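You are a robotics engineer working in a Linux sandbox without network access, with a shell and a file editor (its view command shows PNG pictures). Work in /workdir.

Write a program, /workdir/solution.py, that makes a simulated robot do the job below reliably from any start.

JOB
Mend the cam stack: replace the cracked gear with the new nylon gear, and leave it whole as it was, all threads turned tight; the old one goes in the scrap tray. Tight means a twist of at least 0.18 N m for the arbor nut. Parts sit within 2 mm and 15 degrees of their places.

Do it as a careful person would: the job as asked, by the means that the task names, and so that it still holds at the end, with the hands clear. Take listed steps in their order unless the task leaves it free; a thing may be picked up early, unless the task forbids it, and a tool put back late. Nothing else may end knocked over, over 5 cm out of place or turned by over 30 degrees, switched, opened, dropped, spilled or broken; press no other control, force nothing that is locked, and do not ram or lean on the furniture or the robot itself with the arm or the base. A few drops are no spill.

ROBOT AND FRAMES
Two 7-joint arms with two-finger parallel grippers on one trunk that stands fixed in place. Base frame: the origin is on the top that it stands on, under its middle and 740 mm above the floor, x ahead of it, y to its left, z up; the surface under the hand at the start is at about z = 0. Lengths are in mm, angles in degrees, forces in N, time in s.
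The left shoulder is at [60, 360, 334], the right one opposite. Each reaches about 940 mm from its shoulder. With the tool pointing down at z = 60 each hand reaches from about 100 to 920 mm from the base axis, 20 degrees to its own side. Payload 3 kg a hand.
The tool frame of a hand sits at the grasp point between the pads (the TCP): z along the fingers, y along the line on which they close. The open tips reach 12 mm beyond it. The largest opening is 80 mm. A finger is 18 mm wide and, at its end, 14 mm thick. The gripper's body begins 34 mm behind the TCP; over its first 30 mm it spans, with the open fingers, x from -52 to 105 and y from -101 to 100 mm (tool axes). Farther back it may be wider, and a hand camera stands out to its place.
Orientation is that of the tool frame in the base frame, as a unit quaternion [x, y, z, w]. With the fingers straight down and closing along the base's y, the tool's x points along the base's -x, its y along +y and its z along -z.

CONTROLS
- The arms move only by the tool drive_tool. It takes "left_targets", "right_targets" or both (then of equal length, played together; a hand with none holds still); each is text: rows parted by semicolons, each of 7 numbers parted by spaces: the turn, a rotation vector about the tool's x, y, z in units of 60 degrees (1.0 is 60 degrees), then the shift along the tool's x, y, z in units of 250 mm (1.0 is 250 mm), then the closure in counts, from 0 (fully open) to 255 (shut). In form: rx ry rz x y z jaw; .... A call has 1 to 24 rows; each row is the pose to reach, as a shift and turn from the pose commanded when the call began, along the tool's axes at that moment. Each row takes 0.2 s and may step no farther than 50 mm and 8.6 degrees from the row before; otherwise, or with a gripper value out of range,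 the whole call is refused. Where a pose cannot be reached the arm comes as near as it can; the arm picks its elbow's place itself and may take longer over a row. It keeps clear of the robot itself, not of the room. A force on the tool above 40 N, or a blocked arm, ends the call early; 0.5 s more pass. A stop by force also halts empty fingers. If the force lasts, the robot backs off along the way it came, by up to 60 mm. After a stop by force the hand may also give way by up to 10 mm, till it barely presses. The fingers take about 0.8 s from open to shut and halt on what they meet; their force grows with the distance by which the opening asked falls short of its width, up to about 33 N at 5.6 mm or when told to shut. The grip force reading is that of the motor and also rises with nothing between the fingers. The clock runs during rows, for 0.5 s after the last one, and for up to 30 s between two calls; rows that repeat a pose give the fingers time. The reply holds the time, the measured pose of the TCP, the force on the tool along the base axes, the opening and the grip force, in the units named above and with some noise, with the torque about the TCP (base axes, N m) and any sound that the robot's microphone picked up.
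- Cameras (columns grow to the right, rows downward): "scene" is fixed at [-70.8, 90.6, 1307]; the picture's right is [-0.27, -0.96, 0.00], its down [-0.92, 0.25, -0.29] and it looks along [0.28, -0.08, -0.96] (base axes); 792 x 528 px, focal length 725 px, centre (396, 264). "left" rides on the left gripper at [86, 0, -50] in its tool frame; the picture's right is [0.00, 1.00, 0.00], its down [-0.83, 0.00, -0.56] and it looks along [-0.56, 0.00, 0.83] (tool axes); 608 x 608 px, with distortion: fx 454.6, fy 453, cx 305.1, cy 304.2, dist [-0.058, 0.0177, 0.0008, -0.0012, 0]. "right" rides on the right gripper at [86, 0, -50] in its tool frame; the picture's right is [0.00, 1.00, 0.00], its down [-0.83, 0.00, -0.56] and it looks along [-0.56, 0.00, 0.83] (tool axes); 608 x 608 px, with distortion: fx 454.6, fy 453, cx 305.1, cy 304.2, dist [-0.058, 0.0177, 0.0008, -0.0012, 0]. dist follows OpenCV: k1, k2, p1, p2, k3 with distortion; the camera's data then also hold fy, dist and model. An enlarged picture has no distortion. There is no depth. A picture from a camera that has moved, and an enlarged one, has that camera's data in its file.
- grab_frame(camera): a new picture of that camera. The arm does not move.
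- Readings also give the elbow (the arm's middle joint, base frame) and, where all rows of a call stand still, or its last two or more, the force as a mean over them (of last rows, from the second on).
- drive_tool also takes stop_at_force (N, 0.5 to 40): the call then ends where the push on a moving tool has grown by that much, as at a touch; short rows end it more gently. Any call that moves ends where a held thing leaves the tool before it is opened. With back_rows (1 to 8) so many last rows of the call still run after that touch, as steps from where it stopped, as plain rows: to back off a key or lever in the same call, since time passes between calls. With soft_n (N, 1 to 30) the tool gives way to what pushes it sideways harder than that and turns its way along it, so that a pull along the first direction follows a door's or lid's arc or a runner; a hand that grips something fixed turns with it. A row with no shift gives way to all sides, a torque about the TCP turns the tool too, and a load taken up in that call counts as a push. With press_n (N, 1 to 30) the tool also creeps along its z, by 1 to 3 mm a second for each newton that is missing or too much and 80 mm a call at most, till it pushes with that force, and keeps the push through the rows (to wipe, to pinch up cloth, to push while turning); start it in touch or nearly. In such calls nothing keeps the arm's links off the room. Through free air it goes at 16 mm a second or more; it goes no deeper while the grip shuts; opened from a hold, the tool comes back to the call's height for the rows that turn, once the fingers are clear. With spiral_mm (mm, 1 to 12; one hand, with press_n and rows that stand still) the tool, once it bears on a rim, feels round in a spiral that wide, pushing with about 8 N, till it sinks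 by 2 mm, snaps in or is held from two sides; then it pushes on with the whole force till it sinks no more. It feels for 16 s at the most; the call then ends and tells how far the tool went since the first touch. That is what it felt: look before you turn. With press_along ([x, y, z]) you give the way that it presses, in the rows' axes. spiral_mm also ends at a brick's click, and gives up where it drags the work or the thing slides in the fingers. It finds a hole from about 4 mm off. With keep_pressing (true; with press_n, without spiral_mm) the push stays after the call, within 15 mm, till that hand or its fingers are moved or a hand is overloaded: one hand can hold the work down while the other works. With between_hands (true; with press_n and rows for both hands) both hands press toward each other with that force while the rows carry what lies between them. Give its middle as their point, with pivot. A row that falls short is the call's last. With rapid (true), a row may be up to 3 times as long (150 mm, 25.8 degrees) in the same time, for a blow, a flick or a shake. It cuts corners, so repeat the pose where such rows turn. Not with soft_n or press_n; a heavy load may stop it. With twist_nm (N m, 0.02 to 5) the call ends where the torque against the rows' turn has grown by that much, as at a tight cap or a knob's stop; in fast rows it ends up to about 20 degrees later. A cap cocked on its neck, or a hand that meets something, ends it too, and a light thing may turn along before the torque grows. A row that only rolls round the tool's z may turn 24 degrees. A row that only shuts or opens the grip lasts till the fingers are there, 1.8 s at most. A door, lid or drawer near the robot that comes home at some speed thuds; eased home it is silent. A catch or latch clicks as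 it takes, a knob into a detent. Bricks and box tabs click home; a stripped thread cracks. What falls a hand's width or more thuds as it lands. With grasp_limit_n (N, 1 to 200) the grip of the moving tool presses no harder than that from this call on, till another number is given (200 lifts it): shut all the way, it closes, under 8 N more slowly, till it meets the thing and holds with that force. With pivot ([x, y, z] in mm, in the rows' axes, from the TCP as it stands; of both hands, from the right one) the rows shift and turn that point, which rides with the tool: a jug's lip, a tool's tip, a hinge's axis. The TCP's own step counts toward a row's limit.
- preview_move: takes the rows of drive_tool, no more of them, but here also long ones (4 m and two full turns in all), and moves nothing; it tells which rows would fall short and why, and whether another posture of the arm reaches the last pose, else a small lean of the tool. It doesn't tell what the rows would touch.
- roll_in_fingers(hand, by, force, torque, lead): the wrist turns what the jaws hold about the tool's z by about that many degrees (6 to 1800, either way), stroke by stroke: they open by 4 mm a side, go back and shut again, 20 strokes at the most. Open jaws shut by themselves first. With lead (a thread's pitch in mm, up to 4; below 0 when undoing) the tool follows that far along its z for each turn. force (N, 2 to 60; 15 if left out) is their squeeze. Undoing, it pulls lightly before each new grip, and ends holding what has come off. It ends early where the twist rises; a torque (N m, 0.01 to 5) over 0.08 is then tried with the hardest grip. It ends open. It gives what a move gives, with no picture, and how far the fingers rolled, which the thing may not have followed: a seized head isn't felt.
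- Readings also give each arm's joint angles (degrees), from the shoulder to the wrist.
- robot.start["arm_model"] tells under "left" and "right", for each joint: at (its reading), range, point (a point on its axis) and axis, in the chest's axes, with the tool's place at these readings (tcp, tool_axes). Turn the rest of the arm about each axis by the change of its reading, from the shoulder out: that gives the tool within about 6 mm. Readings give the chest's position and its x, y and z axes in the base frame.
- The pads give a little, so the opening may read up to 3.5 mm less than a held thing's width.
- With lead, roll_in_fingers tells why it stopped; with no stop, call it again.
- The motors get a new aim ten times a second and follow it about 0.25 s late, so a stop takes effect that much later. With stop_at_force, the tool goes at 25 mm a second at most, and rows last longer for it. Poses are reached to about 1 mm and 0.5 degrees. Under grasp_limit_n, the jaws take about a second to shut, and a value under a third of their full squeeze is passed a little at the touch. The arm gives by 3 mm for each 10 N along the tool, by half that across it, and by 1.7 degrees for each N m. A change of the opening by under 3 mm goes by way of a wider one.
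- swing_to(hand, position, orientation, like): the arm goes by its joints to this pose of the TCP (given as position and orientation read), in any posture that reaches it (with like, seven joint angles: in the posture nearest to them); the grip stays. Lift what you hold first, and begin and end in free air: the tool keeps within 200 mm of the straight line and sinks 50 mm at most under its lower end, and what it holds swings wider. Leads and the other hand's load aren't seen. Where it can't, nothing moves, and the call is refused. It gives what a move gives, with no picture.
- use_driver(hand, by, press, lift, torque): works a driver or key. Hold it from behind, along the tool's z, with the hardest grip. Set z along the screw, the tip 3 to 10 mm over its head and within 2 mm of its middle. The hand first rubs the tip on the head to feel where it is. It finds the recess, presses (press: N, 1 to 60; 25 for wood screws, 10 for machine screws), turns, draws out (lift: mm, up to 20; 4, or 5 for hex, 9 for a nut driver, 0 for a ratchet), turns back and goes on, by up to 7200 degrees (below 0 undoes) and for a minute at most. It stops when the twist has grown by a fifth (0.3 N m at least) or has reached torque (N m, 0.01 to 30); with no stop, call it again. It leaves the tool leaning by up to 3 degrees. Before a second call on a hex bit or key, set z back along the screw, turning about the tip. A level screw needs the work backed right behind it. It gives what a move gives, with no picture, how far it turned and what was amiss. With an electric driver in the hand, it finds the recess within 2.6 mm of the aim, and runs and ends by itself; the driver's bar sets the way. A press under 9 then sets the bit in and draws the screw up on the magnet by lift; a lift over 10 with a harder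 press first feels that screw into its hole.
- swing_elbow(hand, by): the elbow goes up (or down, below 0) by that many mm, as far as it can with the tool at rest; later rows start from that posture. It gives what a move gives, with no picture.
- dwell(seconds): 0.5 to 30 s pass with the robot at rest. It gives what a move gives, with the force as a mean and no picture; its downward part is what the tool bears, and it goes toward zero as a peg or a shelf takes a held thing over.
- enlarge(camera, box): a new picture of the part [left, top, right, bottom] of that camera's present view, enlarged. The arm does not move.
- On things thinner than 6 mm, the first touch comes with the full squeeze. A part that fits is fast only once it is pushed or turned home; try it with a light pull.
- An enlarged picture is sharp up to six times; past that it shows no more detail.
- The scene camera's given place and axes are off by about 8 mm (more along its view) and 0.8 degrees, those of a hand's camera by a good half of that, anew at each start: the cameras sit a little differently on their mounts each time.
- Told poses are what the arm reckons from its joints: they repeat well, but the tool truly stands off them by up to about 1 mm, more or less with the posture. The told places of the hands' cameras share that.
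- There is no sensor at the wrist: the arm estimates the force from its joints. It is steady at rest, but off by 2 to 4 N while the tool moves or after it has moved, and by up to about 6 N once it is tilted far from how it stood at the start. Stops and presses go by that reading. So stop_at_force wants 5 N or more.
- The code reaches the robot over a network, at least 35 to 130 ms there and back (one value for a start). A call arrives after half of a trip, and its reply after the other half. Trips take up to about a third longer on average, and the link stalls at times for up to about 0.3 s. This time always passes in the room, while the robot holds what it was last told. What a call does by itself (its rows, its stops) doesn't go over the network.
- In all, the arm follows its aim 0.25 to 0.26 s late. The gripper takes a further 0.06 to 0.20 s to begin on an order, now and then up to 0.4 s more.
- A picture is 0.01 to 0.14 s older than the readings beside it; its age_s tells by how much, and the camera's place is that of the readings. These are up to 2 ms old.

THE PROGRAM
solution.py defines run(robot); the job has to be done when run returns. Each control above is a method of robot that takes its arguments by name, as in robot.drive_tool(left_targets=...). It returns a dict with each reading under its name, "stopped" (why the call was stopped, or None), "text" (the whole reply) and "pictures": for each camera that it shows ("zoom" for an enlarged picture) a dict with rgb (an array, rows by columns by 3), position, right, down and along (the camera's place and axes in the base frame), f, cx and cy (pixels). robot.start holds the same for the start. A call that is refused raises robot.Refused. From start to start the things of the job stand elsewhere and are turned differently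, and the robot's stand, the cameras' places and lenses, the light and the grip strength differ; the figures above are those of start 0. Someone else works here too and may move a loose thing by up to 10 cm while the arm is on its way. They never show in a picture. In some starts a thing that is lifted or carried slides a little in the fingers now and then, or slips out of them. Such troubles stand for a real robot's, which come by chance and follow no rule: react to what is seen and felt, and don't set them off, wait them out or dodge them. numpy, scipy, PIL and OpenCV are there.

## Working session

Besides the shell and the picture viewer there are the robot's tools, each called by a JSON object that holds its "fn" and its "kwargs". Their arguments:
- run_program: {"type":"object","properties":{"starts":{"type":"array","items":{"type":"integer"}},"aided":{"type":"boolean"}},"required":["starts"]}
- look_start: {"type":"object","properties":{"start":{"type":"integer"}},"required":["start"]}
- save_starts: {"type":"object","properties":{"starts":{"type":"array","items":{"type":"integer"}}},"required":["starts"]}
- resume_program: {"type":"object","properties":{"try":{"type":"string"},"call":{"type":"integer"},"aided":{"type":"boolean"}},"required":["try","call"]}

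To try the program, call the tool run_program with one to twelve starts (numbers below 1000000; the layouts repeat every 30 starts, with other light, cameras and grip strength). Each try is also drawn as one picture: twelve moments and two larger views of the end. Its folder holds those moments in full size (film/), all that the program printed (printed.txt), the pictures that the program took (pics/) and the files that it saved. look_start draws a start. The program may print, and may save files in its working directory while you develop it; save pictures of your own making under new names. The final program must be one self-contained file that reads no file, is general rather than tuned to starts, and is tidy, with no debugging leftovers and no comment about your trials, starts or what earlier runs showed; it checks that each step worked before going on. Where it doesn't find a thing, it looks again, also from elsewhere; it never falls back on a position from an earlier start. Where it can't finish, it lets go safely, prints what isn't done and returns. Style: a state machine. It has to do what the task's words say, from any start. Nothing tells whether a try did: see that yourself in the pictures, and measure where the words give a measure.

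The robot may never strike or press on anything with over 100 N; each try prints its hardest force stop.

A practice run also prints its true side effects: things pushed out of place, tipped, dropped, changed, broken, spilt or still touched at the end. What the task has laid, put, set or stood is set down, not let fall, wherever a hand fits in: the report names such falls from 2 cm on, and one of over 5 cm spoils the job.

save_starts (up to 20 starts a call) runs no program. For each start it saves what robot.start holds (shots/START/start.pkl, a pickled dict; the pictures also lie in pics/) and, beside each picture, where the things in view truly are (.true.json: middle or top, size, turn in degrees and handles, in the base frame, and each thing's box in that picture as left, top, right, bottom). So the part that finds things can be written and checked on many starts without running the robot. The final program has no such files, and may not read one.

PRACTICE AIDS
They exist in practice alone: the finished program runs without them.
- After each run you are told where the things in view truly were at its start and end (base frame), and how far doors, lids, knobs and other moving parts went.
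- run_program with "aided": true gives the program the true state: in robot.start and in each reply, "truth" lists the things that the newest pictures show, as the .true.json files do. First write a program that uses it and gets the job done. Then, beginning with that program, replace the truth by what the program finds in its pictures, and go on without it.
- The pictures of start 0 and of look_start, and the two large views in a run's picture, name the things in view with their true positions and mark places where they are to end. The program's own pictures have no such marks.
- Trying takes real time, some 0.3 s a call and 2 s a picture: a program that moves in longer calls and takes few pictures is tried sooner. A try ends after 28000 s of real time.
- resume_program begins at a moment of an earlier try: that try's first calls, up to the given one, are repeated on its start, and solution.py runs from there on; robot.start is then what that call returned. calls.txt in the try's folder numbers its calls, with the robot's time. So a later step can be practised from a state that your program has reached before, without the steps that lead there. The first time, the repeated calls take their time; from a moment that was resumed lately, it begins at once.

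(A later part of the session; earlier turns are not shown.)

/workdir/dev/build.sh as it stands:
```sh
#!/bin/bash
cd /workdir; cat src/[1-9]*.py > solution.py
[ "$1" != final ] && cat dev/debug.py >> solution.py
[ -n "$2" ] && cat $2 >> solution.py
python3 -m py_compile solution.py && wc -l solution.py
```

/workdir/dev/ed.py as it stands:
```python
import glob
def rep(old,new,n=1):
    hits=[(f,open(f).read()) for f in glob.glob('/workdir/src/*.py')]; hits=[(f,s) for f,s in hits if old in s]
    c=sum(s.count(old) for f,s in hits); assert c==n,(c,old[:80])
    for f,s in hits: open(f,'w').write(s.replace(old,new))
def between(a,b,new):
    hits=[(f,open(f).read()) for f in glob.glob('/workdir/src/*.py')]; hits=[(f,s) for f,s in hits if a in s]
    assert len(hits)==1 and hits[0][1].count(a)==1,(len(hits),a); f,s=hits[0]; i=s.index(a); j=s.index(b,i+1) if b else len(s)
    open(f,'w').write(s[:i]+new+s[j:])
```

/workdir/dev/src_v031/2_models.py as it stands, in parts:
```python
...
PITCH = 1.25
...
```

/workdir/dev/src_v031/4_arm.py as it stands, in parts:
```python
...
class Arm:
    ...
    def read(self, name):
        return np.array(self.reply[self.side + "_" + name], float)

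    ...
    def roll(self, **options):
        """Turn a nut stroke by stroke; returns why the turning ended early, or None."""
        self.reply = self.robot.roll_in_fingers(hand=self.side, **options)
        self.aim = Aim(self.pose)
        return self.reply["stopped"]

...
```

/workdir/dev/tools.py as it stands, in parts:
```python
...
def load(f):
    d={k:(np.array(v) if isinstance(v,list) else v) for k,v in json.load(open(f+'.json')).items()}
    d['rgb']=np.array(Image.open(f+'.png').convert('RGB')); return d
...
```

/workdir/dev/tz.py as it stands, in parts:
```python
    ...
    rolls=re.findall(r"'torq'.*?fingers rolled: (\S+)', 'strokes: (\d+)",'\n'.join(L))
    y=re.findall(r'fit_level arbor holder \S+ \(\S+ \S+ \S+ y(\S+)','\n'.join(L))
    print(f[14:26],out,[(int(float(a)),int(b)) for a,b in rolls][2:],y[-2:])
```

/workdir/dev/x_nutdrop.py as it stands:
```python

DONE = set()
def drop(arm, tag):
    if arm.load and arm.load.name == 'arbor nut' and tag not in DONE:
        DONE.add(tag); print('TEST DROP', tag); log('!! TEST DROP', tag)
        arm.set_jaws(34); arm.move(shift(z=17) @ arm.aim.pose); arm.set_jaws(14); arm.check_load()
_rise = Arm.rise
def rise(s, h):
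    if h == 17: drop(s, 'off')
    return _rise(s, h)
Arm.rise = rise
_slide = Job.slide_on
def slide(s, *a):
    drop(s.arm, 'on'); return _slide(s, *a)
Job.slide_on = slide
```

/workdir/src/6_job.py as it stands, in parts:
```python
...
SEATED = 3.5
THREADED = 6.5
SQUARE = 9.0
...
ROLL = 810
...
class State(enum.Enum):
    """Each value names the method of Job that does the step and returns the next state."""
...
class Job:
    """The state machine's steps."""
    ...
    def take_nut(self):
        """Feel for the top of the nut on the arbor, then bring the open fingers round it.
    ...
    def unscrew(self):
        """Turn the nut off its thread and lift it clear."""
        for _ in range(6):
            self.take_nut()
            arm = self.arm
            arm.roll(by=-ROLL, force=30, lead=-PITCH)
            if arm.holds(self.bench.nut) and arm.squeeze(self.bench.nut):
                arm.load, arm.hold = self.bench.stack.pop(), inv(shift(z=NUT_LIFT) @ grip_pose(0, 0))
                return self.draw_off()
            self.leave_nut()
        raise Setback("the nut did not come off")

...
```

```bash
cd /workdir && for s in 73 15 60 72; do echo "## $s"; awk '/TEST DROP off/{f=1} /== lift_off/{f=0} /TEST DROP on/{f=1} f' runs/040_start$s/log.txt | grep -E "roll_|nut rise|fit_level arbor|TEST" | sed -E "s/ q \[[^]]*\]//; s/'forc.*\} //; s/F \[[^]]*\] //; s/ s0\.[0-9]//; s/fit_level arbor //; s/the twist at the wrist rose to the //" | cut -c1-190; done; grep -E "roll" runs/040_start60/calls.txt | head -6
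```

```text
## 73
!! TEST DROP off
  v11 holder 0.86 (319.5 69.5 10.7 y-0.1 t0.0) 0.0s
  v12 holder 0.87 (319.3 69.3 10.8 y-0.1 t0.0) 0.0s
  nut rise 7.8
    roll_ r t360.2 {'by': -810, [320.1, 68.7, 126.8] h22.4 Tz -0.08 w 42.5  ['fingers rolled: -810.0', 'strokes: 7']
  nut rise 8.0
    roll_ r t420.7 {'by': -810, [318.8, 66.7, 127.4] h104.7 Tz -0.05 w 27.0 it has come off its thread and is still held ['fingers rolled: -531.0', 'strokes: 5']
  v15 holder 0.87 (318.2 67.2 10.6 y8.5 t0.0) 0.0s
!! TEST DROP on
  v83 holder 0.88 (318.2 67.0 10.6 y8.6 t0.0) 0.0s
  v84 holder 0.86 (318.3 67.0 10.7 y8.6 t0.0) 0.0s
  nut rise 8.3
    roll_ r t1080.2 {'by': 810, [319.1, 67.4, 116.8] h-155.4 Tz -0.07 w 42.2  ['fingers rolled: 810.0', 'strokes: 6']
  nut rise 5.4
    roll_ r t1149.5 {'by': 810, [318.8, 67.5, 115.5] h-155.7 Tz -0.04 w 42.2  ['fingers rolled: 810.0', 'strokes: 6']
  nut rise 2.4
    roll_ r t1215.2 {'by': 810, [318.7, 67.3, 112.5] h-38.9 Tz -0.05 w 42.2 torque asked for ['fingers rolled: 549.0', 'strokes: 6']
  nut rise 0.7
    roll_ r t1275.0 {'by': 180, [318.7, 68.6, 112.4] h-66.3 Tz -0.09 w 41.8 torque asked for ['fingers rolled: 1.0', 'strokes: 2']
  v85 holder 0.88 (318.6 67.2 10.7 y8.3 t0.0) 0.0s
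## 15
!! TEST DROP off
  v11 holder 0.82 (267.8 169.9 10.7 y0.1 t0.0) 0.0s
  v12 holder 0.82 (267.5 169.9 10.7 y0.2 t0.0) 0.0s
  nut rise 7.9
    roll_ r t369.1 {'by': -810, [267.1, 169.2, 125.2] h24.5 Tz -0.01 w 42.6  ['fingers rolled: -810.0', 'strokes: 7']
  nut rise 7.8
    roll_ r t447.1 {'by': -810, [268.0, 169.6, 126.9] h114.7 Tz 0.04 w 27.0 it has come off its thread and is still held ['fingers rolled: -721.0', 'strokes: 7']
  v15 holder 0.81 (266.8 169.4 10.7 y4.0 t0.0) 0.0s
!! TEST DROP on
  v64 holder 0.80 (266.9 169.4 10.6 y4.0 t0.0) 0.0s
  v65 holder 0.82 (267.0 169.5 10.6 y4.0 t0.0) 0.0s
  nut rise 8.1
    roll_ r t1064.2 {'by': 810, [268.0, 169.7, 116.8] h-155.4 Tz -0.06 w 42.0  ['fingers rolled: 810.0', 'strokes: 6']
  nut rise 5.2
    roll_ r t1136.1 {'by': 810, [267.9, 169.3, 113.4] h-155.3 Tz -0.05 w 42.0  ['fingers rolled: 810.0', 'strokes: 6']
  nut rise 2.4
    roll_ r t1203.4 {'by': 810, [268.0, 170.0, 111.5] h-91.5 Tz -0.11 w 41.9 torque asked for ['fingers rolled: 544.0', 'strokes: 6']
  nut rise 0.4
    roll_ r t1264.8 {'by': 180, [267.9, 170.5, 111.6] h-74.2 Tz -0.07 w 42.1 torque asked for ['fingers rolled: 2.0', 'strokes: 2']
  v66 holder 0.83 (267.1 169.2 10.5 y3.9 t0.0) 0.0s
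## 60
!! TEST DROP off
  v11 holder 0.81 (268.5 20.1 10.8 y0.3 t0.0) 0.0s
  v12 holder 0.82 (268.4 20.1 10.8 y0.3 t0.0) 0.0s
  nut rise 8.3
    roll_ r t366.6 {'by': -810, [268.8, 18.9, 124.3] h22.4 Tz -0.02 w 41.5  ['fingers rolled: -810.0', 'strokes: 7']
  nut rise 8.1
    roll_ r t428.3 {'by': -810, [268.3, 18.5, 127.6] h64.0 Tz 0.04 w 27.0 it has come off its thread and is still held ['fingers rolled: -491.0', 'strokes: 5']
  v15 holder 0.81 (267.8 18.2 10.7 y8.4 t0.0) 0.0s
!! TEST DROP on
  v68 holder 0.82 (268.1 18.0 10.6 y8.4 t0.0) 0.0s
  v69 holder 0.82 (268.1 18.0 10.7 y8.4 t0.0) 0.0s
  nut rise 8.1
    roll_ r t1038.7 {'by': 810, [268.7, 18.2, 116.9] h-155.6 Tz -0.12 w 42.1  ['fingers rolled: 810.0', 'strokes: 6']
  nut rise 5.5
    roll_ r t1109.8 {'by': 810, [268.8, 18.2, 113.9] h-155.5 Tz -0.12 w 42.0  ['fingers rolled: 810.0', 'strokes: 6']
  nut rise 2.4
    roll_ r t1178.4 {'by': 810, [268.9, 18.2, 111.2] h-39.9 Tz -0.12 w 42.1 torque asked for ['fingers rolled: 553.0', 'strokes: 6']
  nut rise 0.7
    roll_ r t1238.5 {'by': 180, [268.9, 19.4, 112.2] h-74.5 Tz -0.16 w 43.0 torque asked for ['fingers rolled: 1.0', 'strokes: 2']
  v70 holder 0.83 (268.5 18.4 10.7 y7.9 t0.0) 0.0s
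## 72
!! TEST DROP off
  v11 holder 0.84 (271.0 68.3 10.4 y0.1 t0.0) 0.0s
  v12 holder 0.86 (270.8 68.1 10.3 y0.1 t0.0) 0.0s
  nut rise 7.8
    roll_ r t374.4 {'by': -810, [268.9, 68.6, 125.1] h24.7 Tz 0.12 w 42.7  ['fingers rolled: -810.0', 'strokes: 7']
  nut rise 7.9
    roll_ r t464.2 {'by': -810, [269.0, 68.6, 125.5] h25.0 Tz 0.19 w 41.6  ['fingers rolled: -810.0', 'strokes: 7']
  nut rise 7.9
    roll_ r t555.5 {'by': -810, [268.5, 68.4, 125.7] h25.0 Tz 0.01 w 41.6  ['fingers rolled: -810.0', 'strokes: 7']
  nut rise 8.0
    roll_ r t581.6 {'by': -810, [268.2, 68.5, 124.8] h114.8 Tz 0.02 w 26.7 it has come off its thread and is still held ['fingers rolled: -180.0', 'strokes: 2']
  v15 holder 0.85 (270.2 67.4 10.2 y6.6 t0.0) 0.0s
!! TEST DROP on
  v73 holder 0.87 (270.5 66.8 10.1 y6.7 t0.0) 0.0s
  v74 holder 0.86 (270.5 66.9 10.1 y6.7 t0.0) 0.0s
  nut rise 8.1
    roll_ r t1165.9 {'by': 810, [269.4, 67.9, 116.5] h-155.8 Tz -0.02 w 42.1  ['fingers rolled: 810.0', 'strokes: 6']
  nut rise 5.2
    roll_ r t1236.7 {'by': 810, [269.4, 67.6, 112.4] h-155.2 s1.1 Tz 0.12 w 42.1  ['fingers rolled: 810.0', 'strokes: 6']
  nut rise 2.4
    roll_ r t1303.9 {'by': 810, [269.8, 67.3, 109.6] h-39.8 Tz 0.16 w 42.1 torque asked for ['fingers rolled: 552.0', 'strokes: 6']
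  nut rise 0.4
    roll_ r t1365.1 {'by': 180, [271.1, 67.8, 111.0] h-73.9 Tz -0.05 w 42.9 torque asked for ['fingers rolled: 2.0', 'strokes: 2']
  v75 holder 0.86 (272.2 68.0 10.1 y5.4 t0.0) 0.0s
34 108.3 s roll_in_fingers
46 191.9 s roll_in_fingers
58 259.7 s roll_in_fingers
83 366.6 s roll_in_fingers
95 428.3 s roll_in_fingers
421 1038.7 s roll_in_fingers
```

```bash
cd /workdir && python3 - <<'E'
exec(open('dev/ed.py').read())
rep('THREADED = 6.5','THREADED = 7.0')
rep('''            self.take_nut()
            arm = self.arm
            arm.roll(by=-ROLL,''','''            rise, arm = self.take_nut(), self.arm
            if rise > THREADED:
                arm.roll(by=270, force=30, lead=PITCH)  # a nut that only rests on the thread binds if turned back
            arm.roll(by=-ROLL,''')
E
cat dev/x_nutdrop.py > dev/x_nutdrop2.py; cat >> dev/x_nutdrop2.py <<'E'
Job.lift_off = lambda s: State.END
E
dev/build.sh debug dev/x_nutdrop2.py
```

```text
1853 solution.py
```

{"fn": "run_program", "kwargs": {"starts": [73,60,72]}}

```text
start 73: the program ran to its end; ended at 388 s after 103 calls; force stops 0; side effects: none; picture: runs/041_start73/film.png
truly, at the start (base frame, mm): nylon gear middle [220.0, -69.0, 20.0], turned -34.0 degrees; pattern cam middle [320.0, 70.0, 56.0], turned -90.0 degrees; pattern cam middle [320.0, 70.0, 67.0], turned -90.0 degrees; pattern cam middle [320.0, 70.0, 78.0], turned -90.0 degrees; pattern cam middle [320.0, 70.0, 89.0], turned -90.0 degrees; arbor nut middle [320.0, 70.0, 102.0], turned -90.0 degrees; cracked gear middle [320.0, 70.0, 42.0], turned -90.0 degrees; cams scrap top [342.0, -121.0, 15.0], turned -161.0 degrees; cam stack leaflet middle [612.0, 69.0, 133.0], turned -90.0 degrees; cam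 arbor holder middle [320.0, 70.0, 59.0], turned -90.0 degrees; cam stack job board middle [345.0, 70.0, 6.0], turned -90.0 degrees
truly, at the end (base frame, mm): nylon gear middle [220.0, -69.0, 20.0], turned -34.0 degrees; pattern cam middle [319.0, 70.0, 57.0], turned -90.0 degrees; pattern cam middle [319.0, 70.0, 68.0], turned -90.0 degrees; pattern cam middle [319.0, 70.0, 79.0], turned -90.0 degrees; pattern cam middle [319.0, 70.0, 90.0], turned -90.0 degrees; arbor nut middle [422.0, 159.0, 19.0], turned 79.0 degrees; cracked gear middle [319.0, 70.0, 42.0], turned -90.0 degrees; cams scrap top [342.0, -121.0, 15.0], turned -161.0 degrees; cam arbor holder middle [319.0, 70.0, 59.0], turned -90.0 degrees; cam stack job board middle [345.0, 70.0, 6.0], turned -90.0 degrees; scrap tray middle [342.0, -121.0, 20.0], turned -161.0 degrees; cam stack leaflet middle [612.0, 69.0, 133.0], turned -90.0 degrees
TEST DROP off
Setback: the arbor nut slipped out of the fingers
cpu 21

start 60: the program ran to its end; ended at 381 s after 102 calls; force stops 0; side effects: none; picture: runs/041_start60/film.png
truly, at the start (base frame, mm): nylon gear middle [370.0, 26.0, 20.0], turned 106.0 degrees; pattern cam middle [270.0, 20.0, 56.0], turned -90.0 degrees; pattern cam middle [270.0, 20.0, 67.0], turned -90.0 degrees; pattern cam middle [270.0, 20.0, 78.0], turned -90.0 degrees; pattern cam middle [270.0, 20.0, 89.0], turned -90.0 degrees; arbor nut middle [270.0, 20.0, 102.0], turned -90.0 degrees; cracked gear middle [270.0, 20.0, 42.0], turned -90.0 degrees; cams scrap top [345.0, -155.0, 15.0], turned -90.0 degrees; cam stack leaflet middle [565.0, 20.0, 133.0], turned -90.0 degrees; scrap tray middle [345.0, -155.0, 20.0], turned -90.0 degrees
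truly, at the end (base frame, mm): nylon gear middle [370.0, 26.0, 20.0], turned 106.0 degrees; pattern cam middle [270.0, 20.0, 57.0], turned -90.0 degrees; pattern cam middle [270.0, 20.0, 68.0], turned -90.0 degrees; pattern cam middle [270.0, 20.0, 79.0], turned -90.0 degrees; pattern cam middle [270.0, 20.0, 90.0], turned -90.0 degrees; arbor nut middle [369.0, 109.0, 19.0], turned -12.0 degrees; cracked gear middle [270.0, 20.0, 42.0], turned -90.0 degrees; cams scrap top [345.0, -155.0, 15.0], turned -90.0 degrees; cam arbor holder middle [270.0, 20.0, 59.0], turned -90.0 degrees; cam stack job board middle [295.0, 20.0, 6.0], turned -90.0 degrees; scrap tray middle [345.0, -155.0, 20.0], turned -90.0 degrees; cam stack leaflet middle [565.0, 20.0, 133.0], turned -90.0 degrees
TEST DROP off
Setback: the arbor nut slipped out of the fingers
cpu 20

start 72: the program ran to its end; ended at 357 s after 105 calls; force stops 0; side effects: none; picture: runs/041_start72/film.png
truly, at the start (base frame, mm): nylon gear middle [151.0, -103.0, 20.0], turned 91.0 degrees; pattern cam middle [270.0, 70.0, 56.0], turned -90.0 degrees; pattern cam middle [270.0, 70.0, 67.0], turned -90.0 degrees; pattern cam middle [270.0, 70.0, 78.0], turned -90.0 degrees; pattern cam middle [270.0, 70.0, 89.0], turned -90.0 degrees; arbor nut middle [270.0, 70.0, 102.0], turned -90.0 degrees; cracked gear middle [270.0, 70.0, 42.0], turned -90.0 degrees; cams scrap top [345.0, -105.0, 15.0], turned -90.0 degrees; cam stack leaflet middle [565.0, 78.0, 133.0], turned -91.0 degrees; cam stack job board middle [295.0, 70.0, 6.0], turned -90.0 degrees; cam arbor holder middle [270.0, 70.0, 59.0], turned -90.0 degrees
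truly, at the end (base frame, mm): nylon gear middle [151.0, -103.0, 20.0], turned 91.0 degrees; pattern cam middle [270.0, 70.0, 57.0], turned -90.0 degrees; pattern cam middle [270.0, 70.0, 68.0], turned -90.0 degrees; pattern cam middle [270.0, 70.0, 79.0], turned -90.0 degrees; pattern cam middle [270.0, 70.0, 90.0], turned -90.0 degrees; arbor nut middle [322.0, 162.0, 19.0], turned 27.0 degrees; cracked gear middle [270.0, 70.0, 42.0], turned -90.0 degrees; cams scrap top [345.0, -105.0, 15.0], turned -90.0 degrees; cam arbor holder middle [269.0, 70.0, 59.0], turned -90.0 degrees; cam stack job board middle [295.0, 70.0, 6.0], turned -90.0 degrees; scrap tray middle [345.0, -105.0, 20.0], turned -90.0 degrees; cam stack leaflet middle [565.0, 78.0, 133.0], turned -91.0 degrees
TEST DROP off
Setback: the arbor nut slipped out of the fingers
cpu 20
```

```bash
cd /workdir && dev/build.sh final && diff dev/solution_v031.py solution.py; awk 'length>120' solution.py | wc -l; python3 -m pyflakes solution.py 2>&1 | head -3; grep -n -i -E "debug|open\(|pickle|truth|TEST" solution.py | head; sed -n 1,30p solution.py; md5sum solution.py
```

```text
1769 solution.py
466c466,470
<     return picked[:5]
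---
>     if part.period:
>         return picked[:5]
>     # A plain ring shows its tilt well only where that is steep.
>     fitted = [fit_pose(view, part.edges, view.match(part.edges, [pose], 3, 0.6)[0], FREE)[1] for pose in picked[:5]]
>     return picked[:5] + [pose for pose in fitted if tilt(pose) > 20]
1070a1075
> THREADED = 7.0
1071a1077
> CREEP = 3.5
1126a1133
>         self.site = None  # where the holder stood before the work made it creep
1212c1219,1220
<         above = self.bench.holder.pose @ shift(z=STUD_TOP + 34)
---
>         holder = self.bench.holder
>         above = holder.pose @ shift(z=STUD_TOP + 34)
1215c1223,1226
<         return self.sight_level(self.bench.holder)
---
>         view = self.sight_level(holder)
>         if self.site is None or norm(self.site - place(holder.pose)[:2]) > CREEP:
>             self.site = place(holder.pose)[:2]
>         return view
1329c1340
<         for slants, rise, gape in [([0], 0, GAPE), ([0, 20, 45], 0, 7), ([0, 10, -12, 30, -22, 45], 3, 6)]:
---
>         for slants, rise, gape in [([0], 1, GAPE), ([0, 20, 45], 1, 7), ([0, 10, -12, 30, -22, 45], 3, 6)]:
1411a1423
>         A nut that is well on its thread is gripped toward the holder's site, which eases the holder back there.
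1428c1440,1441
<         self.descend(nut, shift(z=rise + TIP_GAP + NUT_LIFT - nut.height) @ top, seat[:3, 2])
---
>         back = np.clip(2 * (self.site - place(seat)[:2]), -1.6, 1.6) * (rise < THREADED)
>         self.descend(nut, shift(*back, rise + TIP_GAP + NUT_LIFT - nut.height) @ top, seat[:3, 2])
1526,1527c1539,1541
<             self.take_nut()
<             arm = self.arm
---
>             rise, arm = self.take_nut(), self.arm
>             if rise > THREADED:
>                 arm.roll(by=270, force=30, lead=PITCH)  # a nut that only rests on the thread binds if turned back
0
python3.13: No module named pyflakes
"""Mend the cam stack: swap the cracked gear for the nylon one and scrap the old one.

The nut and the cams come off one by one and are parked on the board, the cracked gear
goes into the scrap tray, and the stack is rebuilt in its old order on the new gear.
Everything is located by fitting edge models to pictures of the hand cameras.

Poses are 4 x 4 matrices. Lengths are in mm, angles in degrees.
"""
import enum
import itertools
import math

import cv2
import numpy as np
from numpy.lib.stride_tricks import sliding_window_view
from numpy.linalg import inv, norm
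from scipy.spatial.transform import Rotation


class Setback(Exception):
    """A step did not work; the job goes on after a new look."""


class Stuck(Exception):
    """The job cannot be finished."""


# ------------------------------------------------------------------------------ geometry

def shift(x=0.0, y=0.0, z=0.0):
309b74fffd74601b5f497a013fbf3daa  solution.py
```

{"fn": "run_program", "kwargs": {"starts": [25,26,27,28,29,100,101,107,110,112]}}

```text
start 25: the program ran to its end; ended at 1089 s after 491 calls; force stops 0; side effects: none; picture: runs/042_start25/film.png
truly, at the start (base frame, mm): nylon gear middle [137.0, -180.0, 18.0], turned -47.0 degrees; pattern cam middle [270.0, 20.0, 56.0], turned -90.0 degrees; pattern cam middle [270.0, 20.0, 67.0], turned -90.0 degrees; pattern cam middle [270.0, 20.0, 78.0], turned -90.0 degrees; pattern cam middle [270.0, 20.0, 89.0], turned -90.0 degrees; arbor nut middle [270.0, 20.0, 102.0], turned -90.0 degrees; cracked gear middle [270.0, 20.0, 42.0], turned -90.0 degrees; cams scrap top [318.0, -127.0, 15.0], turned 88.0 degrees; cam stack leaflet middle [565.0, 20.0, 133.0], turned -90.0 degrees; scrap tray middle [318.0, -127.0, 20.0], turned 88.0 degrees; cam stack job board middle [295.0, 20.0, 6.0], turned -90.0 degrees; cam arbor holder middle [270.0, 20.0, 59.0], turned -90.0 degrees
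truly, at the end (base frame, mm): nylon gear middle [270.0, 20.0, 42.0], turned -90.0 degrees; pattern cam middle [270.0, 20.0, 56.0], turned -91.0 degrees; pattern cam middle [270.0, 20.0, 67.0], turned -91.0 degrees; pattern cam middle [270.0, 20.0, 78.0], turned -91.0 degrees; pattern cam middle [270.0, 20.0, 89.0], turned -91.0 degrees; arbor nut middle [270.0, 20.0, 102.0], turned 119.0 degrees; cracked gear middle [318.0, -127.0, 24.0], turned -90.0 degrees; cams scrap top [318.0, -127.0, 15.0], turned 88.0 degrees
Done: the stack stands on the nylon gear, its nut is tight, and the cracked gear is in the tray.

start 26: the program ran to its end; ended at 1047 s after 425 calls; force stops 0; side effects: none; picture: runs/042_start26/film.png
truly, at the start (base frame, mm): nylon gear middle [231.0, -58.0, 20.0], turned 178.0 degrees; pattern cam middle [320.0, 70.0, 56.0], turned -90.0 degrees; pattern cam middle [320.0, 70.0, 67.0], turned -90.0 degrees; pattern cam middle [320.0, 70.0, 78.0], turned -90.0 degrees; pattern cam middle [320.0, 70.0, 89.0], turned -90.0 degrees; arbor nut middle [320.0, 70.0, 102.0], turned -90.0 degrees; cracked gear middle [320.0, 70.0, 42.0], turned -90.0 degrees; cams scrap top [321.0, -70.0, 15.0], turned 91.0 degrees; cam stack leaflet middle [615.0, 70.0, 133.0], turned -90.0 degrees; scrap tray middle [321.0, -70.0, 20.0], turned 91.0 degrees; cam arbor holder middle [320.0, 70.0, 59.0], turned -90.0 degrees; cam stack job board middle [345.0, 70.0, 6.0], turned -90.0 degrees
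truly, at the end (base frame, mm): nylon gear middle [320.0, 70.0, 42.0], turned -90.0 degrees; pattern cam middle [320.0, 70.0, 56.0], turned -91.0 degrees; pattern cam middle [320.0, 70.0, 67.0], turned -91.0 degrees; pattern cam middle [320.0, 70.0, 78.0], turned -91.0 degrees; pattern cam middle [320.0, 70.0, 89.0], turned -91.0 degrees; arbor nut middle [320.0, 70.0, 102.0], turned -159.0 degrees; cracked gear middle [319.0, -68.0, 24.0], turned -120.0 degrees; cams scrap top [321.0, -70.0, 15.0], turned 91.0 degrees
Done: the stack stands on the nylon gear, its nut is tight, and the cracked gear is in the tray.

start 27: the program ran to its end; ended at 1163 s after 482 calls; force stops 0; side effects: none; picture: runs/042_start27/film.png
truly, at the start (base frame, mm): nylon gear middle [159.0, 50.0, 20.0], turned -82.0 degrees; pattern cam middle [270.0, 120.0, 56.0], turned -90.0 degrees; pattern cam middle [270.0, 120.0, 67.0], turned -90.0 degrees; pattern cam middle [270.0, 120.0, 78.0], turned -90.0 degrees; pattern cam middle [270.0, 120.0, 89.0], turned -90.0 degrees; arbor nut middle [270.0, 120.0, 102.0], turned -90.0 degrees; cracked gear middle [270.0, 120.0, 42.0], turned -90.0 degrees; cams scrap top [205.0, -126.0, 15.0], turned -46.0 degrees; cam stack leaflet middle [565.0, 120.0, 133.0], turned -90.0 degrees
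truly, at the end (base frame, mm): nylon gear middle [270.0, 120.0, 42.0], turned -90.0 degrees; pattern cam middle [270.0, 120.0, 56.0], turned -90.0 degrees; pattern cam middle [270.0, 120.0, 67.0], turned -90.0 degrees; pattern cam middle [270.0, 120.0, 78.0], turned -90.0 degrees; pattern cam middle [269.0, 120.0, 89.0], turned -90.0 degrees; arbor nut middle [270.0, 120.0, 102.0], turned -3.0 degrees; cracked gear middle [205.0, -122.0, 24.0], turned 165.0 degrees; cams scrap top [205.0, -126.0, 15.0], turned -46.0 degrees
Setback: the black cam is not where it was
Done: the stack stands on the nylon gear, its nut is tight, and the cracked gear is in the tray.

start 28: the program ran to its end; ended at 898 s after 518 calls; force stops 0; side effects: none; picture: runs/042_start28/film.png
truly, at the start (base frame, mm): nylon gear middle [259.0, -121.0, 20.0], turned -42.0 degrees; pattern cam middle [320.0, 70.0, 56.0], turned -90.0 degrees; pattern cam middle [320.0, 70.0, 67.0], turned -90.0 degrees; pattern cam middle [320.0, 70.0, 78.0], turned -90.0 degrees; pattern cam middle [320.0, 70.0, 89.0], turned -90.0 degrees; arbor nut middle [320.0, 70.0, 102.0], turned -90.0 degrees; cracked gear middle [320.0, 70.0, 42.0], turned -90.0 degrees; cams scrap top [395.0, -105.0, 15.0], turned -90.0 degrees; cam stack leaflet middle [617.0, 51.0, 133.0], turned -90.0 degrees; scrap tray middle [395.0, -105.0, 20.0], turned -90.0 degrees
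truly, at the end (base frame, mm): nylon gear middle [319.0, 70.0, 42.0], turned -91.0 degrees; pattern cam middle [319.0, 70.0, 57.0], turned -92.0 degrees; pattern cam middle [319.0, 70.0, 68.0], turned -93.0 degrees; pattern cam middle [319.0, 70.0, 79.0], turned -92.0 degrees; pattern cam middle [319.0, 70.0, 90.0], turned -92.0 degrees; arbor nut middle [383.0, 69.0, 25.0], turned 129.0 degrees; cracked gear middle [395.0, -105.0, 24.0], turned -90.0 degrees; cams scrap top [395.0, -105.0, 15.0], turned -90.0 degrees
Setback: the red cam slipped out of the fingers
Setback: the nylon gear is not where it was
Setback: the arbor nut slipped out of the fingers
Cannot go on: the arbor nut is nowhere to be seen
Not done: the arbor nut is not tight on the mended stack.

start 29: the program ran to its end; ended at 1101 s after 489 calls; force stops 0; side effects: none; picture: runs/042_start29/film.png
truly, at the start (base frame, mm): nylon gear middle [279.0, -136.0, 20.0], turned -80.0 degrees; pattern cam middle [320.0, 70.0, 56.0], turned -90.0 degrees; pattern cam middle [320.0, 70.0, 67.0], turned -90.0 degrees; pattern cam middle [320.0, 70.0, 78.0], turned -90.0 degrees; pattern cam middle [320.0, 70.0, 89.0], turned -90.0 degrees; arbor nut middle [320.0, 70.0, 102.0], turned -90.0 degrees; cracked gear middle [320.0, 70.0, 42.0], turned -90.0 degrees; cams scrap top [395.0, -105.0, 15.0], turned -90.0 degrees; cam stack leaflet middle [615.0, 70.0, 133.0], turned -90.0 degrees; cam arbor holder middle [320.0, 70.0, 59.0], turned -90.0 degrees; cam stack job board middle [345.0, 70.0, 6.0], turned -90.0 degrees; scrap tray middle [395.0, -105.0, 20.0], turned -90.0 degrees
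truly, at the end (base frame, mm): nylon gear middle [320.0, 69.0, 42.0], turned -91.0 degrees; pattern cam middle [320.0, 69.0, 56.0], turned -91.0 degrees; pattern cam middle [320.0, 69.0, 67.0], turned -91.0 degrees; pattern cam middle [320.0, 69.0, 78.0], turned -91.0 degrees; pattern cam middle [320.0, 69.0, 89.0], turned -91.0 degrees; arbor nut middle [320.0, 69.0, 102.0], turned -158.0 degrees; cracked gear middle [395.0, -105.0, 24.0], turned -90.0 degrees; cams scrap top [395.0, -105.0, 15.0], turned -90.0 degrees
Setback: the blue cam slipped out of the fingers
Setback: the blue cam slipped out of the fingers
Done: the stack stands on the nylon gear, its nut is tight, and the cracked gear is in the tray.

start 100: the program ran to its end; ended at 1066 s after 432 calls; force stops 0; side effects: none; picture: runs/042_start100/film.png
truly, at the start (base frame, mm): nylon gear middle [291.0, -69.0, 20.0], turned -132.0 degrees; pattern cam middle [320.0, 120.0, 56.0], turned -90.0 degrees; pattern cam middle [320.0, 120.0, 67.0], turned -90.0 degrees; pattern cam middle [320.0, 120.0, 78.0], turned -90.0 degrees; pattern cam middle [320.0, 120.0, 89.0], turned -90.0 degrees; arbor nut middle [320.0, 120.0, 102.0], turned -90.0 degrees; cracked gear middle [320.0, 120.0, 42.0], turned -90.0 degrees; cams scrap top [395.0, -55.0, 15.0], turned -90.0 degrees; cam stack leaflet middle [611.0, 141.0, 133.0], turned -90.0 degrees; scrap tray middle [395.0, -55.0, 20.0], turned -90.0 degrees; cam arbor holder middle [320.0, 120.0, 59.0], turned -90.0 degrees; cam stack job board middle [345.0, 120.0, 6.0], turned -90.0 degrees
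truly, at the end (base frame, mm): nylon gear middle [320.0, 120.0, 42.0], turned -90.0 degrees; pattern cam middle [320.0, 120.0, 56.0], turned -90.0 degrees; pattern cam middle [320.0, 120.0, 67.0], turned -90.0 degrees; pattern cam middle [320.0, 120.0, 78.0], turned -90.0 degrees; pattern cam middle [320.0, 120.0, 89.0], turned -90.0 degrees; arbor nut middle [320.0, 120.0, 102.0], turned -144.0 degrees; cracked gear middle [395.0, -55.0, 24.0], turned -90.0 degrees; cams scrap top [395.0, -55.0, 15.0], turned -90.0 degrees
Done: the stack stands on the nylon gear, its nut is tight, and the cracked gear is in the tray.

start 101: the program ran to its end; ended at 1052 s after 452 calls; force stops 0; side effects: none; picture: runs/042_start101/film.png
truly, at the start (base frame, mm): nylon gear middle [237.0, -121.0, 20.0], turned 45.0 degrees; pattern cam middle [320.0, 70.0, 56.0], turned -90.0 degrees; pattern cam middle [320.0, 70.0, 67.0], turned -90.0 degrees; pattern cam middle [320.0, 70.0, 78.0], turned -90.0 degrees; pattern cam middle [320.0, 70.0, 89.0], turned -90.0 degrees; arbor nut middle [320.0, 70.0, 102.0], turned -90.0 degrees; cracked gear middle [320.0, 70.0, 42.0], turned -90.0 degrees; cams scrap top [352.0, -109.0, 15.0], turned -71.0 degrees; cam stack leaflet middle [615.0, 74.0, 133.0], turned -88.0 degrees; cam arbor holder middle [320.0, 70.0, 59.0], turned -90.0 degrees; cam stack job board middle [345.0, 70.0, 6.0], turned -90.0 degrees
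truly, at the end (base frame, mm): nylon gear middle [320.0, 69.0, 42.0], turned -90.0 degrees; pattern cam middle [320.0, 70.0, 56.0], turned -90.0 degrees; pattern cam middle [320.0, 69.0, 67.0], turned -91.0 degrees; pattern cam middle [320.0, 69.0, 78.0], turned -91.0 degrees; pattern cam middle [320.0, 70.0, 89.0], turned -91.0 degrees; arbor nut middle [320.0, 70.0, 102.0], turned -163.0 degrees; cracked gear middle [350.0, -108.0, 24.0], turned -90.0 degrees; cams scrap top [352.0, -109.0, 15.0], turned -71.0 degrees
Done: the stack stands on the nylon gear, its nut is tight, and the cracked gear is in the tray.

start 107: the program ran to its end; ended at 977 s after 407 calls; force stops 0; side effects: none; picture: runs/042_start107/film.png
truly, at the start (base frame, mm): nylon gear middle [234.0, -84.0, 20.0], turned -64.0 degrees; pattern cam middle [320.0, 70.0, 56.0], turned -90.0 degrees; pattern cam middle [320.0, 70.0, 67.0], turned -90.0 degrees; pattern cam middle [320.0, 70.0, 78.0], turned -90.0 degrees; pattern cam middle [320.0, 70.0, 89.0], turned -90.0 degrees; arbor nut middle [320.0, 70.0, 102.0], turned -90.0 degrees; cracked gear middle [320.0, 70.0, 42.0], turned -90.0 degrees; cams scrap top [395.0, -105.0, 15.0], turned -90.0 degrees; cam stack leaflet middle [617.0, 91.0, 133.0], turned -89.0 degrees; scrap tray middle [395.0, -105.0, 20.0], turned -90.0 degrees; cam arbor holder middle [320.0, 70.0, 59.0], turned -90.0 degrees; cam stack job board middle [345.0, 70.0, 6.0], turned -90.0 degrees
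truly, at the end (base frame, mm): nylon gear middle [319.0, 70.0, 42.0], turned -91.0 degrees; pattern cam middle [320.0, 70.0, 56.0], turned -91.0 degrees; pattern cam middle [320.0, 70.0, 67.0], turned -91.0 degrees; pattern cam middle [320.0, 70.0, 78.0], turned -91.0 degrees; pattern cam middle [320.0, 69.0, 89.0], turned -91.0 degrees; arbor nut middle [320.0, 70.0, 102.0], turned -162.0 degrees; cracked gear middle [396.0, -105.0, 24.0], turned -90.0 degrees; cams scrap top [395.0, -105.0, 15.0], turned -90.0 degrees
Done: the stack stands on the nylon gear, its nut is tight, and the cracked gear is in the tray.

start 110: the program ran to its end; ended at 988 s after 409 calls; force stops 0; side effects: none; picture: runs/042_start110/film.png
truly, at the start (base frame, mm): nylon gear middle [200.0, 36.0, 20.0], turned 29.0 degrees; pattern cam middle [320.0, 70.0, 56.0], turned -90.0 degrees; pattern cam middle [320.0, 70.0, 67.0], turned -90.0 degrees; pattern cam middle [320.0, 70.0, 78.0], turned -90.0 degrees; pattern cam middle [320.0, 70.0, 89.0], turned -90.0 degrees; arbor nut middle [320.0, 70.0, 102.0], turned -90.0 degrees; cracked gear middle [320.0, 70.0, 42.0], turned -90.0 degrees; cams scrap top [395.0, -105.0, 15.0], turned -90.0 degrees; cam stack leaflet middle [618.0, 101.0, 133.0], turned -91.0 degrees; scrap tray middle [395.0, -105.0, 20.0], turned -90.0 degrees; cam arbor holder middle [320.0, 70.0, 59.0], turned -90.0 degrees; cam stack job board middle [345.0, 70.0, 6.0], turned -90.0 degrees
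truly, at the end (base frame, mm): nylon gear middle [319.0, 70.0, 42.0], turned -90.0 degrees; pattern cam middle [319.0, 70.0, 56.0], turned -91.0 degrees; pattern cam middle [319.0, 70.0, 67.0], turned -91.0 degrees; pattern cam middle [319.0, 70.0, 78.0], turned -91.0 degrees; pattern cam middle [320.0, 70.0, 89.0], turned -91.0 degrees; arbor nut middle [320.0, 70.0, 102.0], turned -159.0 degrees; cracked gear middle [395.0, -103.0, 24.0], turned -105.0 degrees; cams scrap top [395.0, -105.0, 15.0], turned -90.0 degrees
Done: the stack stands on the nylon gear, its nut is tight, and the cracked gear is in the tray.

start 112: the program ran to its end; ended at 996 s after 409 calls; force stops 0; side effects: none; picture: runs/042_start112/film.png
truly, at the start (base frame, mm): nylon gear middle [210.0, -73.0, 20.0], turned 62.0 degrees; pattern cam middle [320.0, 70.0, 56.0], turned -90.0 degrees; pattern cam middle [320.0, 70.0, 67.0], turned -90.0 degrees; pattern cam middle [320.0, 70.0, 78.0], turned -90.0 degrees; pattern cam middle [320.0, 70.0, 89.0], turned -90.0 degrees; arbor nut middle [320.0, 70.0, 102.0], turned -90.0 degrees; cracked gear middle [320.0, 70.0, 42.0], turned -90.0 degrees; cams scrap top [395.0, -105.0, 15.0], turned -90.0 degrees; cam stack leaflet middle [620.0, 59.0, 133.0], turned -89.0 degrees; scrap tray middle [395.0, -105.0, 20.0], turned -90.0 degrees
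truly, at the end (base frame, mm): nylon gear middle [319.0, 70.0, 42.0], turned -90.0 degrees; pattern cam middle [319.0, 70.0, 56.0], turned -90.0 degrees; pattern cam middle [320.0, 70.0, 67.0], turned -90.0 degrees; pattern cam middle [319.0, 70.0, 78.0], turned -90.0 degrees; pattern cam middle [319.0, 70.0, 89.0], turned -91.0 degrees; arbor nut middle [320.0, 70.0, 102.0], turned -159.0 degrees; cracked gear middle [395.0, -105.0, 24.0], turned -90.0 degrees; cams scrap top [395.0, -105.0, 15.0], turned -90.0 degrees
Done: the stack stands on the nylon gear, its nut is tight, and the cracked gear is in the tray.
```

```bash
cd /workdir && cp solution.py dev/solution_v042.py && cp -r src dev/src_v042 && ls runs/042_start28/pics | grep png | tail -75 | tr '\n' ' ' | cut -c1-400; python3 - <<'E'
import glob,json,cv2,numpy as np
P=np.array([383,69,25.]); ims=[]
for f in sorted(glob.glob('/workdir/runs/042_start28/pics/*.json'))[-95:]:
    d=json.load(open(f))
    if d['f']>500: continue
    r=P-d['position']; c=np.array([r@d['right'],r@d['down'],r@d['along']]); u=c[:2]/c[2]*d['f']+[d['cx'],d['cy']]
    if (u>0).all() and (u<608).all():
        im=cv2.imread(f[:-5]+'.png'); ims.append(cv2.resize(cv2.getRectSubPix(im,(150,150),tuple(u)),(300,300),interpolation=cv2.INTER_CUBIC)); print(f[-14:],np.round(d['position']))
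ims=ims[:8]
while len(ims)%4: ims.append(ims[0]*0)
cv2.imwrite('/tmp/m.png',np.vstack([np.hstack(ims[i:i+4]) for i in range(0,len(ims),4)]))
E
```

```text
441_zoom.png 442_zoom.png 443_zoom.png 447_zoom.png 448_zoom.png 449_zoom.png 450_zoom.png 451_zoom.png 452_zoom.png 455_zoom.png 456_zoom.png 457_zoom.png 458_zoom.png 459_zoom.png 460_zoom.png 463_zoom.png 464_zoom.png 465_zoom.png 466_zoom.png 467_zoom.png 468_zoom.png 471_zoom.png 472_zoom.png 473_zoom.png 474_zoom.png 475_zoom.png 476_zoom.png 480_zoom.png 481_zoom.png 482_zoom.png 483_zoom.p
/429_zoom.json [ 436. -197.  408.]
/438_zoom.json [399.  41. 416.]
/447_zoom.json [376. 252. 416.]
/455_zoom.json [292. 253. 417.]
/463_zoom.json [282.   0. 420.]
/471_zoom.json [ 406. -132.  395.]
/480_zoom.json [ 428. -371.  437.]
/489_zoom.json [ 436. -194.  410.]
/498_zoom.json [398.  41. 417.]
/507_zoom.json [376. 252. 417.]
/515_zoom.json [292. 254. 417.]
/523_zoom.json [283.  -1. 420.]
/531_zoom.json [ 405. -133.  394.]
/539_zoom.json [ 428. -372.  436.]
```

View /tmp/m.png

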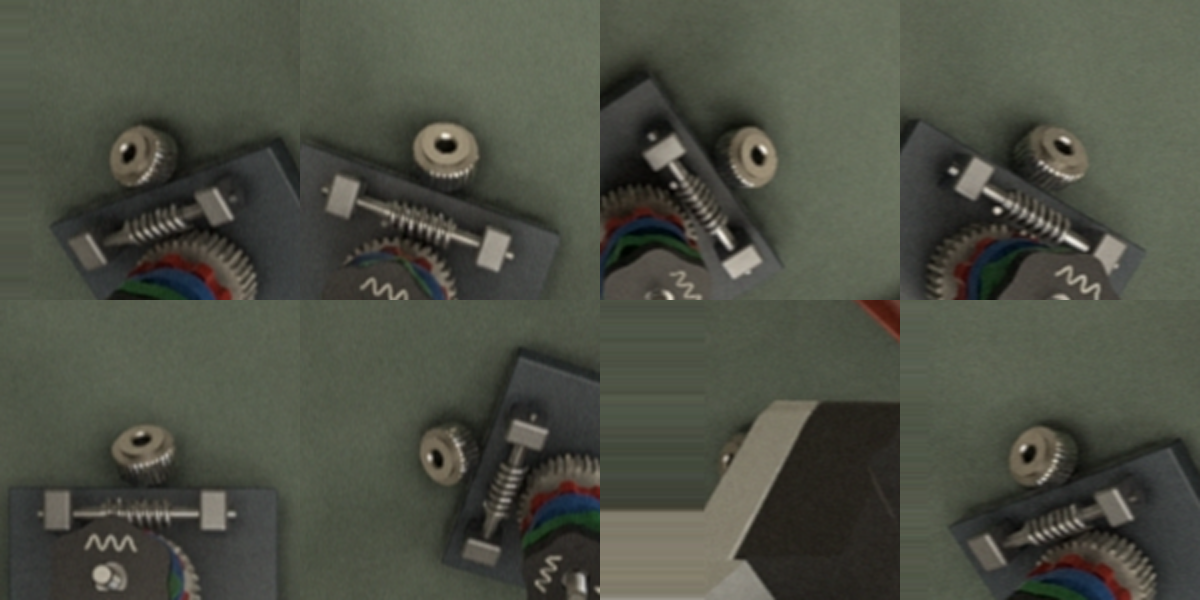

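```bash
cd /workdir && python3 - <<'E'
import glob,json,cv2,numpy as np
P=np.array([383,69,25.]); ims=[]
for f in sorted(glob.glob('/workdir/runs/042_start28/pics/*.json'))[-95:]:
    d=json.load(open(f))
    if d['f']<500: continue
    r=P-d['position']; c=np.array([r@d['right'],r@d['down'],r@d['along']]); u=c[:2]/c[2]*d['f']+[d['cx'],d['cy']]
    if (u>100).all() and (u<508).all():
        im=cv2.imread(f[:-5]+'.png'); ims.append(cv2.getRectSubPix(im,(300,300),tuple(u))); print(f[-14:],np.round(d['position']),round(d['f']),u.round())
ims=ims[:4]
cv2.imwrite('/tmp/m.png',np.hstack(ims))
E
grep -n -i "nut" src/[1-5]*.py | cut -c1-140; grep -n "period" src/*.py | cut -c1-170; grep -n "" runs/042_start28/calls.txt | sed -n '385,410p' | cut -d: -f2 | tr '\n' '|'
```

```text
/430_zoom.json [ 436. -197.  408.] 2562 [130. 150.]
/431_zoom.json [ 436. -197.  408.] 2538 [323. 318.]
/440_zoom.json [399.  41. 416.] 2609 [328. 326.]
/449_zoom.json [376. 252. 416.] 2607 [295. 288.]
/456_zoom.json [292. 253. 417.] 2525 [264. 285.]
/457_zoom.json [292. 253. 417.] 2523 [258. 314.]
/465_zoom.json [282.   0. 420.] 2593 [330. 334.]
/467_zoom.json [282.   0. 420.] 2620 [126. 117.]
/473_zoom.json [ 405. -132.  395.] 2636 [352. 282.]
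/491_zoom.json [ 436. -195.  410.] 2538 [326. 316.]
/493_zoom.json [ 436. -195.  410.] 2564 [121. 155.]
/500_zoom.json [398.  41. 417.] 2609 [327. 324.]
/509_zoom.json [376. 252. 417.] 2607 [291. 291.]
/518_zoom.json [292. 254. 417.] 2521 [259. 305.]
/519_zoom.json [292. 254. 417.] 2525 [276. 282.]
/525_zoom.json [283.  -1. 420.] 2591 [334. 334.]
/527_zoom.json [283.  -1. 420.] 2620 [130. 117.]
/533_zoom.json [ 405. -133.  395.] 2636 [348. 287.]
src/1_geometry.py:3:The nut and the cams come off one by one and are parked on the board, the cracked gear
src/2_models.py:88:def make_nut():
src/2_models.py:90:    return Part("arbor nut", "steel", 14, 15, 27.4, 0, *faces)
src/4_arm.py:192:        """Turn a nut stroke by stroke; returns why the turning ended early, or None."""
src/5_bench.py:8:        self.holder, self.tray, self.nut = make_holder(), make_tray(), make_nut()
src/5_bench.py:11:        self.things = [self.holder, self.tray, self.new_gear, self.old_gear, *self.cams, self.nut]
src/5_bench.py:12:        self.stack = [self.old_gear, *self.cams, self.nut]
src/2_models.py:52:    width is what the jaws read when they hold it. Its rim repeats every period degrees;
src/2_models.py:56:    def __init__(self, name, colour, radius, height, width, period, top, underside):
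src/2_models.py:59:        self.width, self.period = width, period
src/3_vision.py:172:    if not part.period:
src/3_vision.py:175:    spun = [guess @ turn(z=spin) for spin in np.arange(0, part.period, 2.5)]
src/3_vision.py:177:    pose = view.match(key, [pose @ turn(z=spin) for spin in np.arange(0, 360, part.period)], 1, 0.3)[0]
src/3_vision.py:179:    return fit_pose(view, edges, pose @ turn(z=part.period * round(yaw(inv(pose) @ keyed) / part.period)), FREE)
src/3_vision.py:197:    if part.period:
src/3_vision.py:207:    if not (either_face and part.period):
src/3_vision.py:219:    doubt = 0 if part.period else 0.15
src/6_job.py:145:        if not part.period:
src/6_job.py:171:        spins = [spin for spin in np.arange(-30, 31, 2.5) if 2 * abs(spin) <= part.period]
src/6_job.py:268:            ready = choices([0] if part.period else headings, [SLANT])
src/6_job.py:282:        if not part.period:
src/6_job.py:510:        skews = [heading_of(inv(part.lying(arm.pose @ arm.hold)) @ arm.pose)] if part.period else (0, -90, 180)
385 790.5 s drive_tool|386 790.6 s enlarge|387 791.8 s swing_elbow|388 792.2 s preview_move|389 796.1 s drive_tool|390 797.3 s drive_tool|391 798.7 s drive_tool|392 798.9 s preview_move|393 800.7 s drive_tool|394 800.8 s enlarge|395 801.6 s preview_move|396 804.6 s drive_tool|397 804.7 s enlarge|398 804.9 s enlarge|399 805.5 s enlarge|400 805.9 s enlarge|401 806.4 s enlarge|402 806.9 s enlarge|403 808.5 s swing_elbow|404 808.7 s preview_move|405 811.3 s drive_tool|406 811.4 s enlarge|407 811.6 s enlarge|408 812.1 s enlarge|409 812.6 s enlarge|410 813.0 s enlarge|
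```

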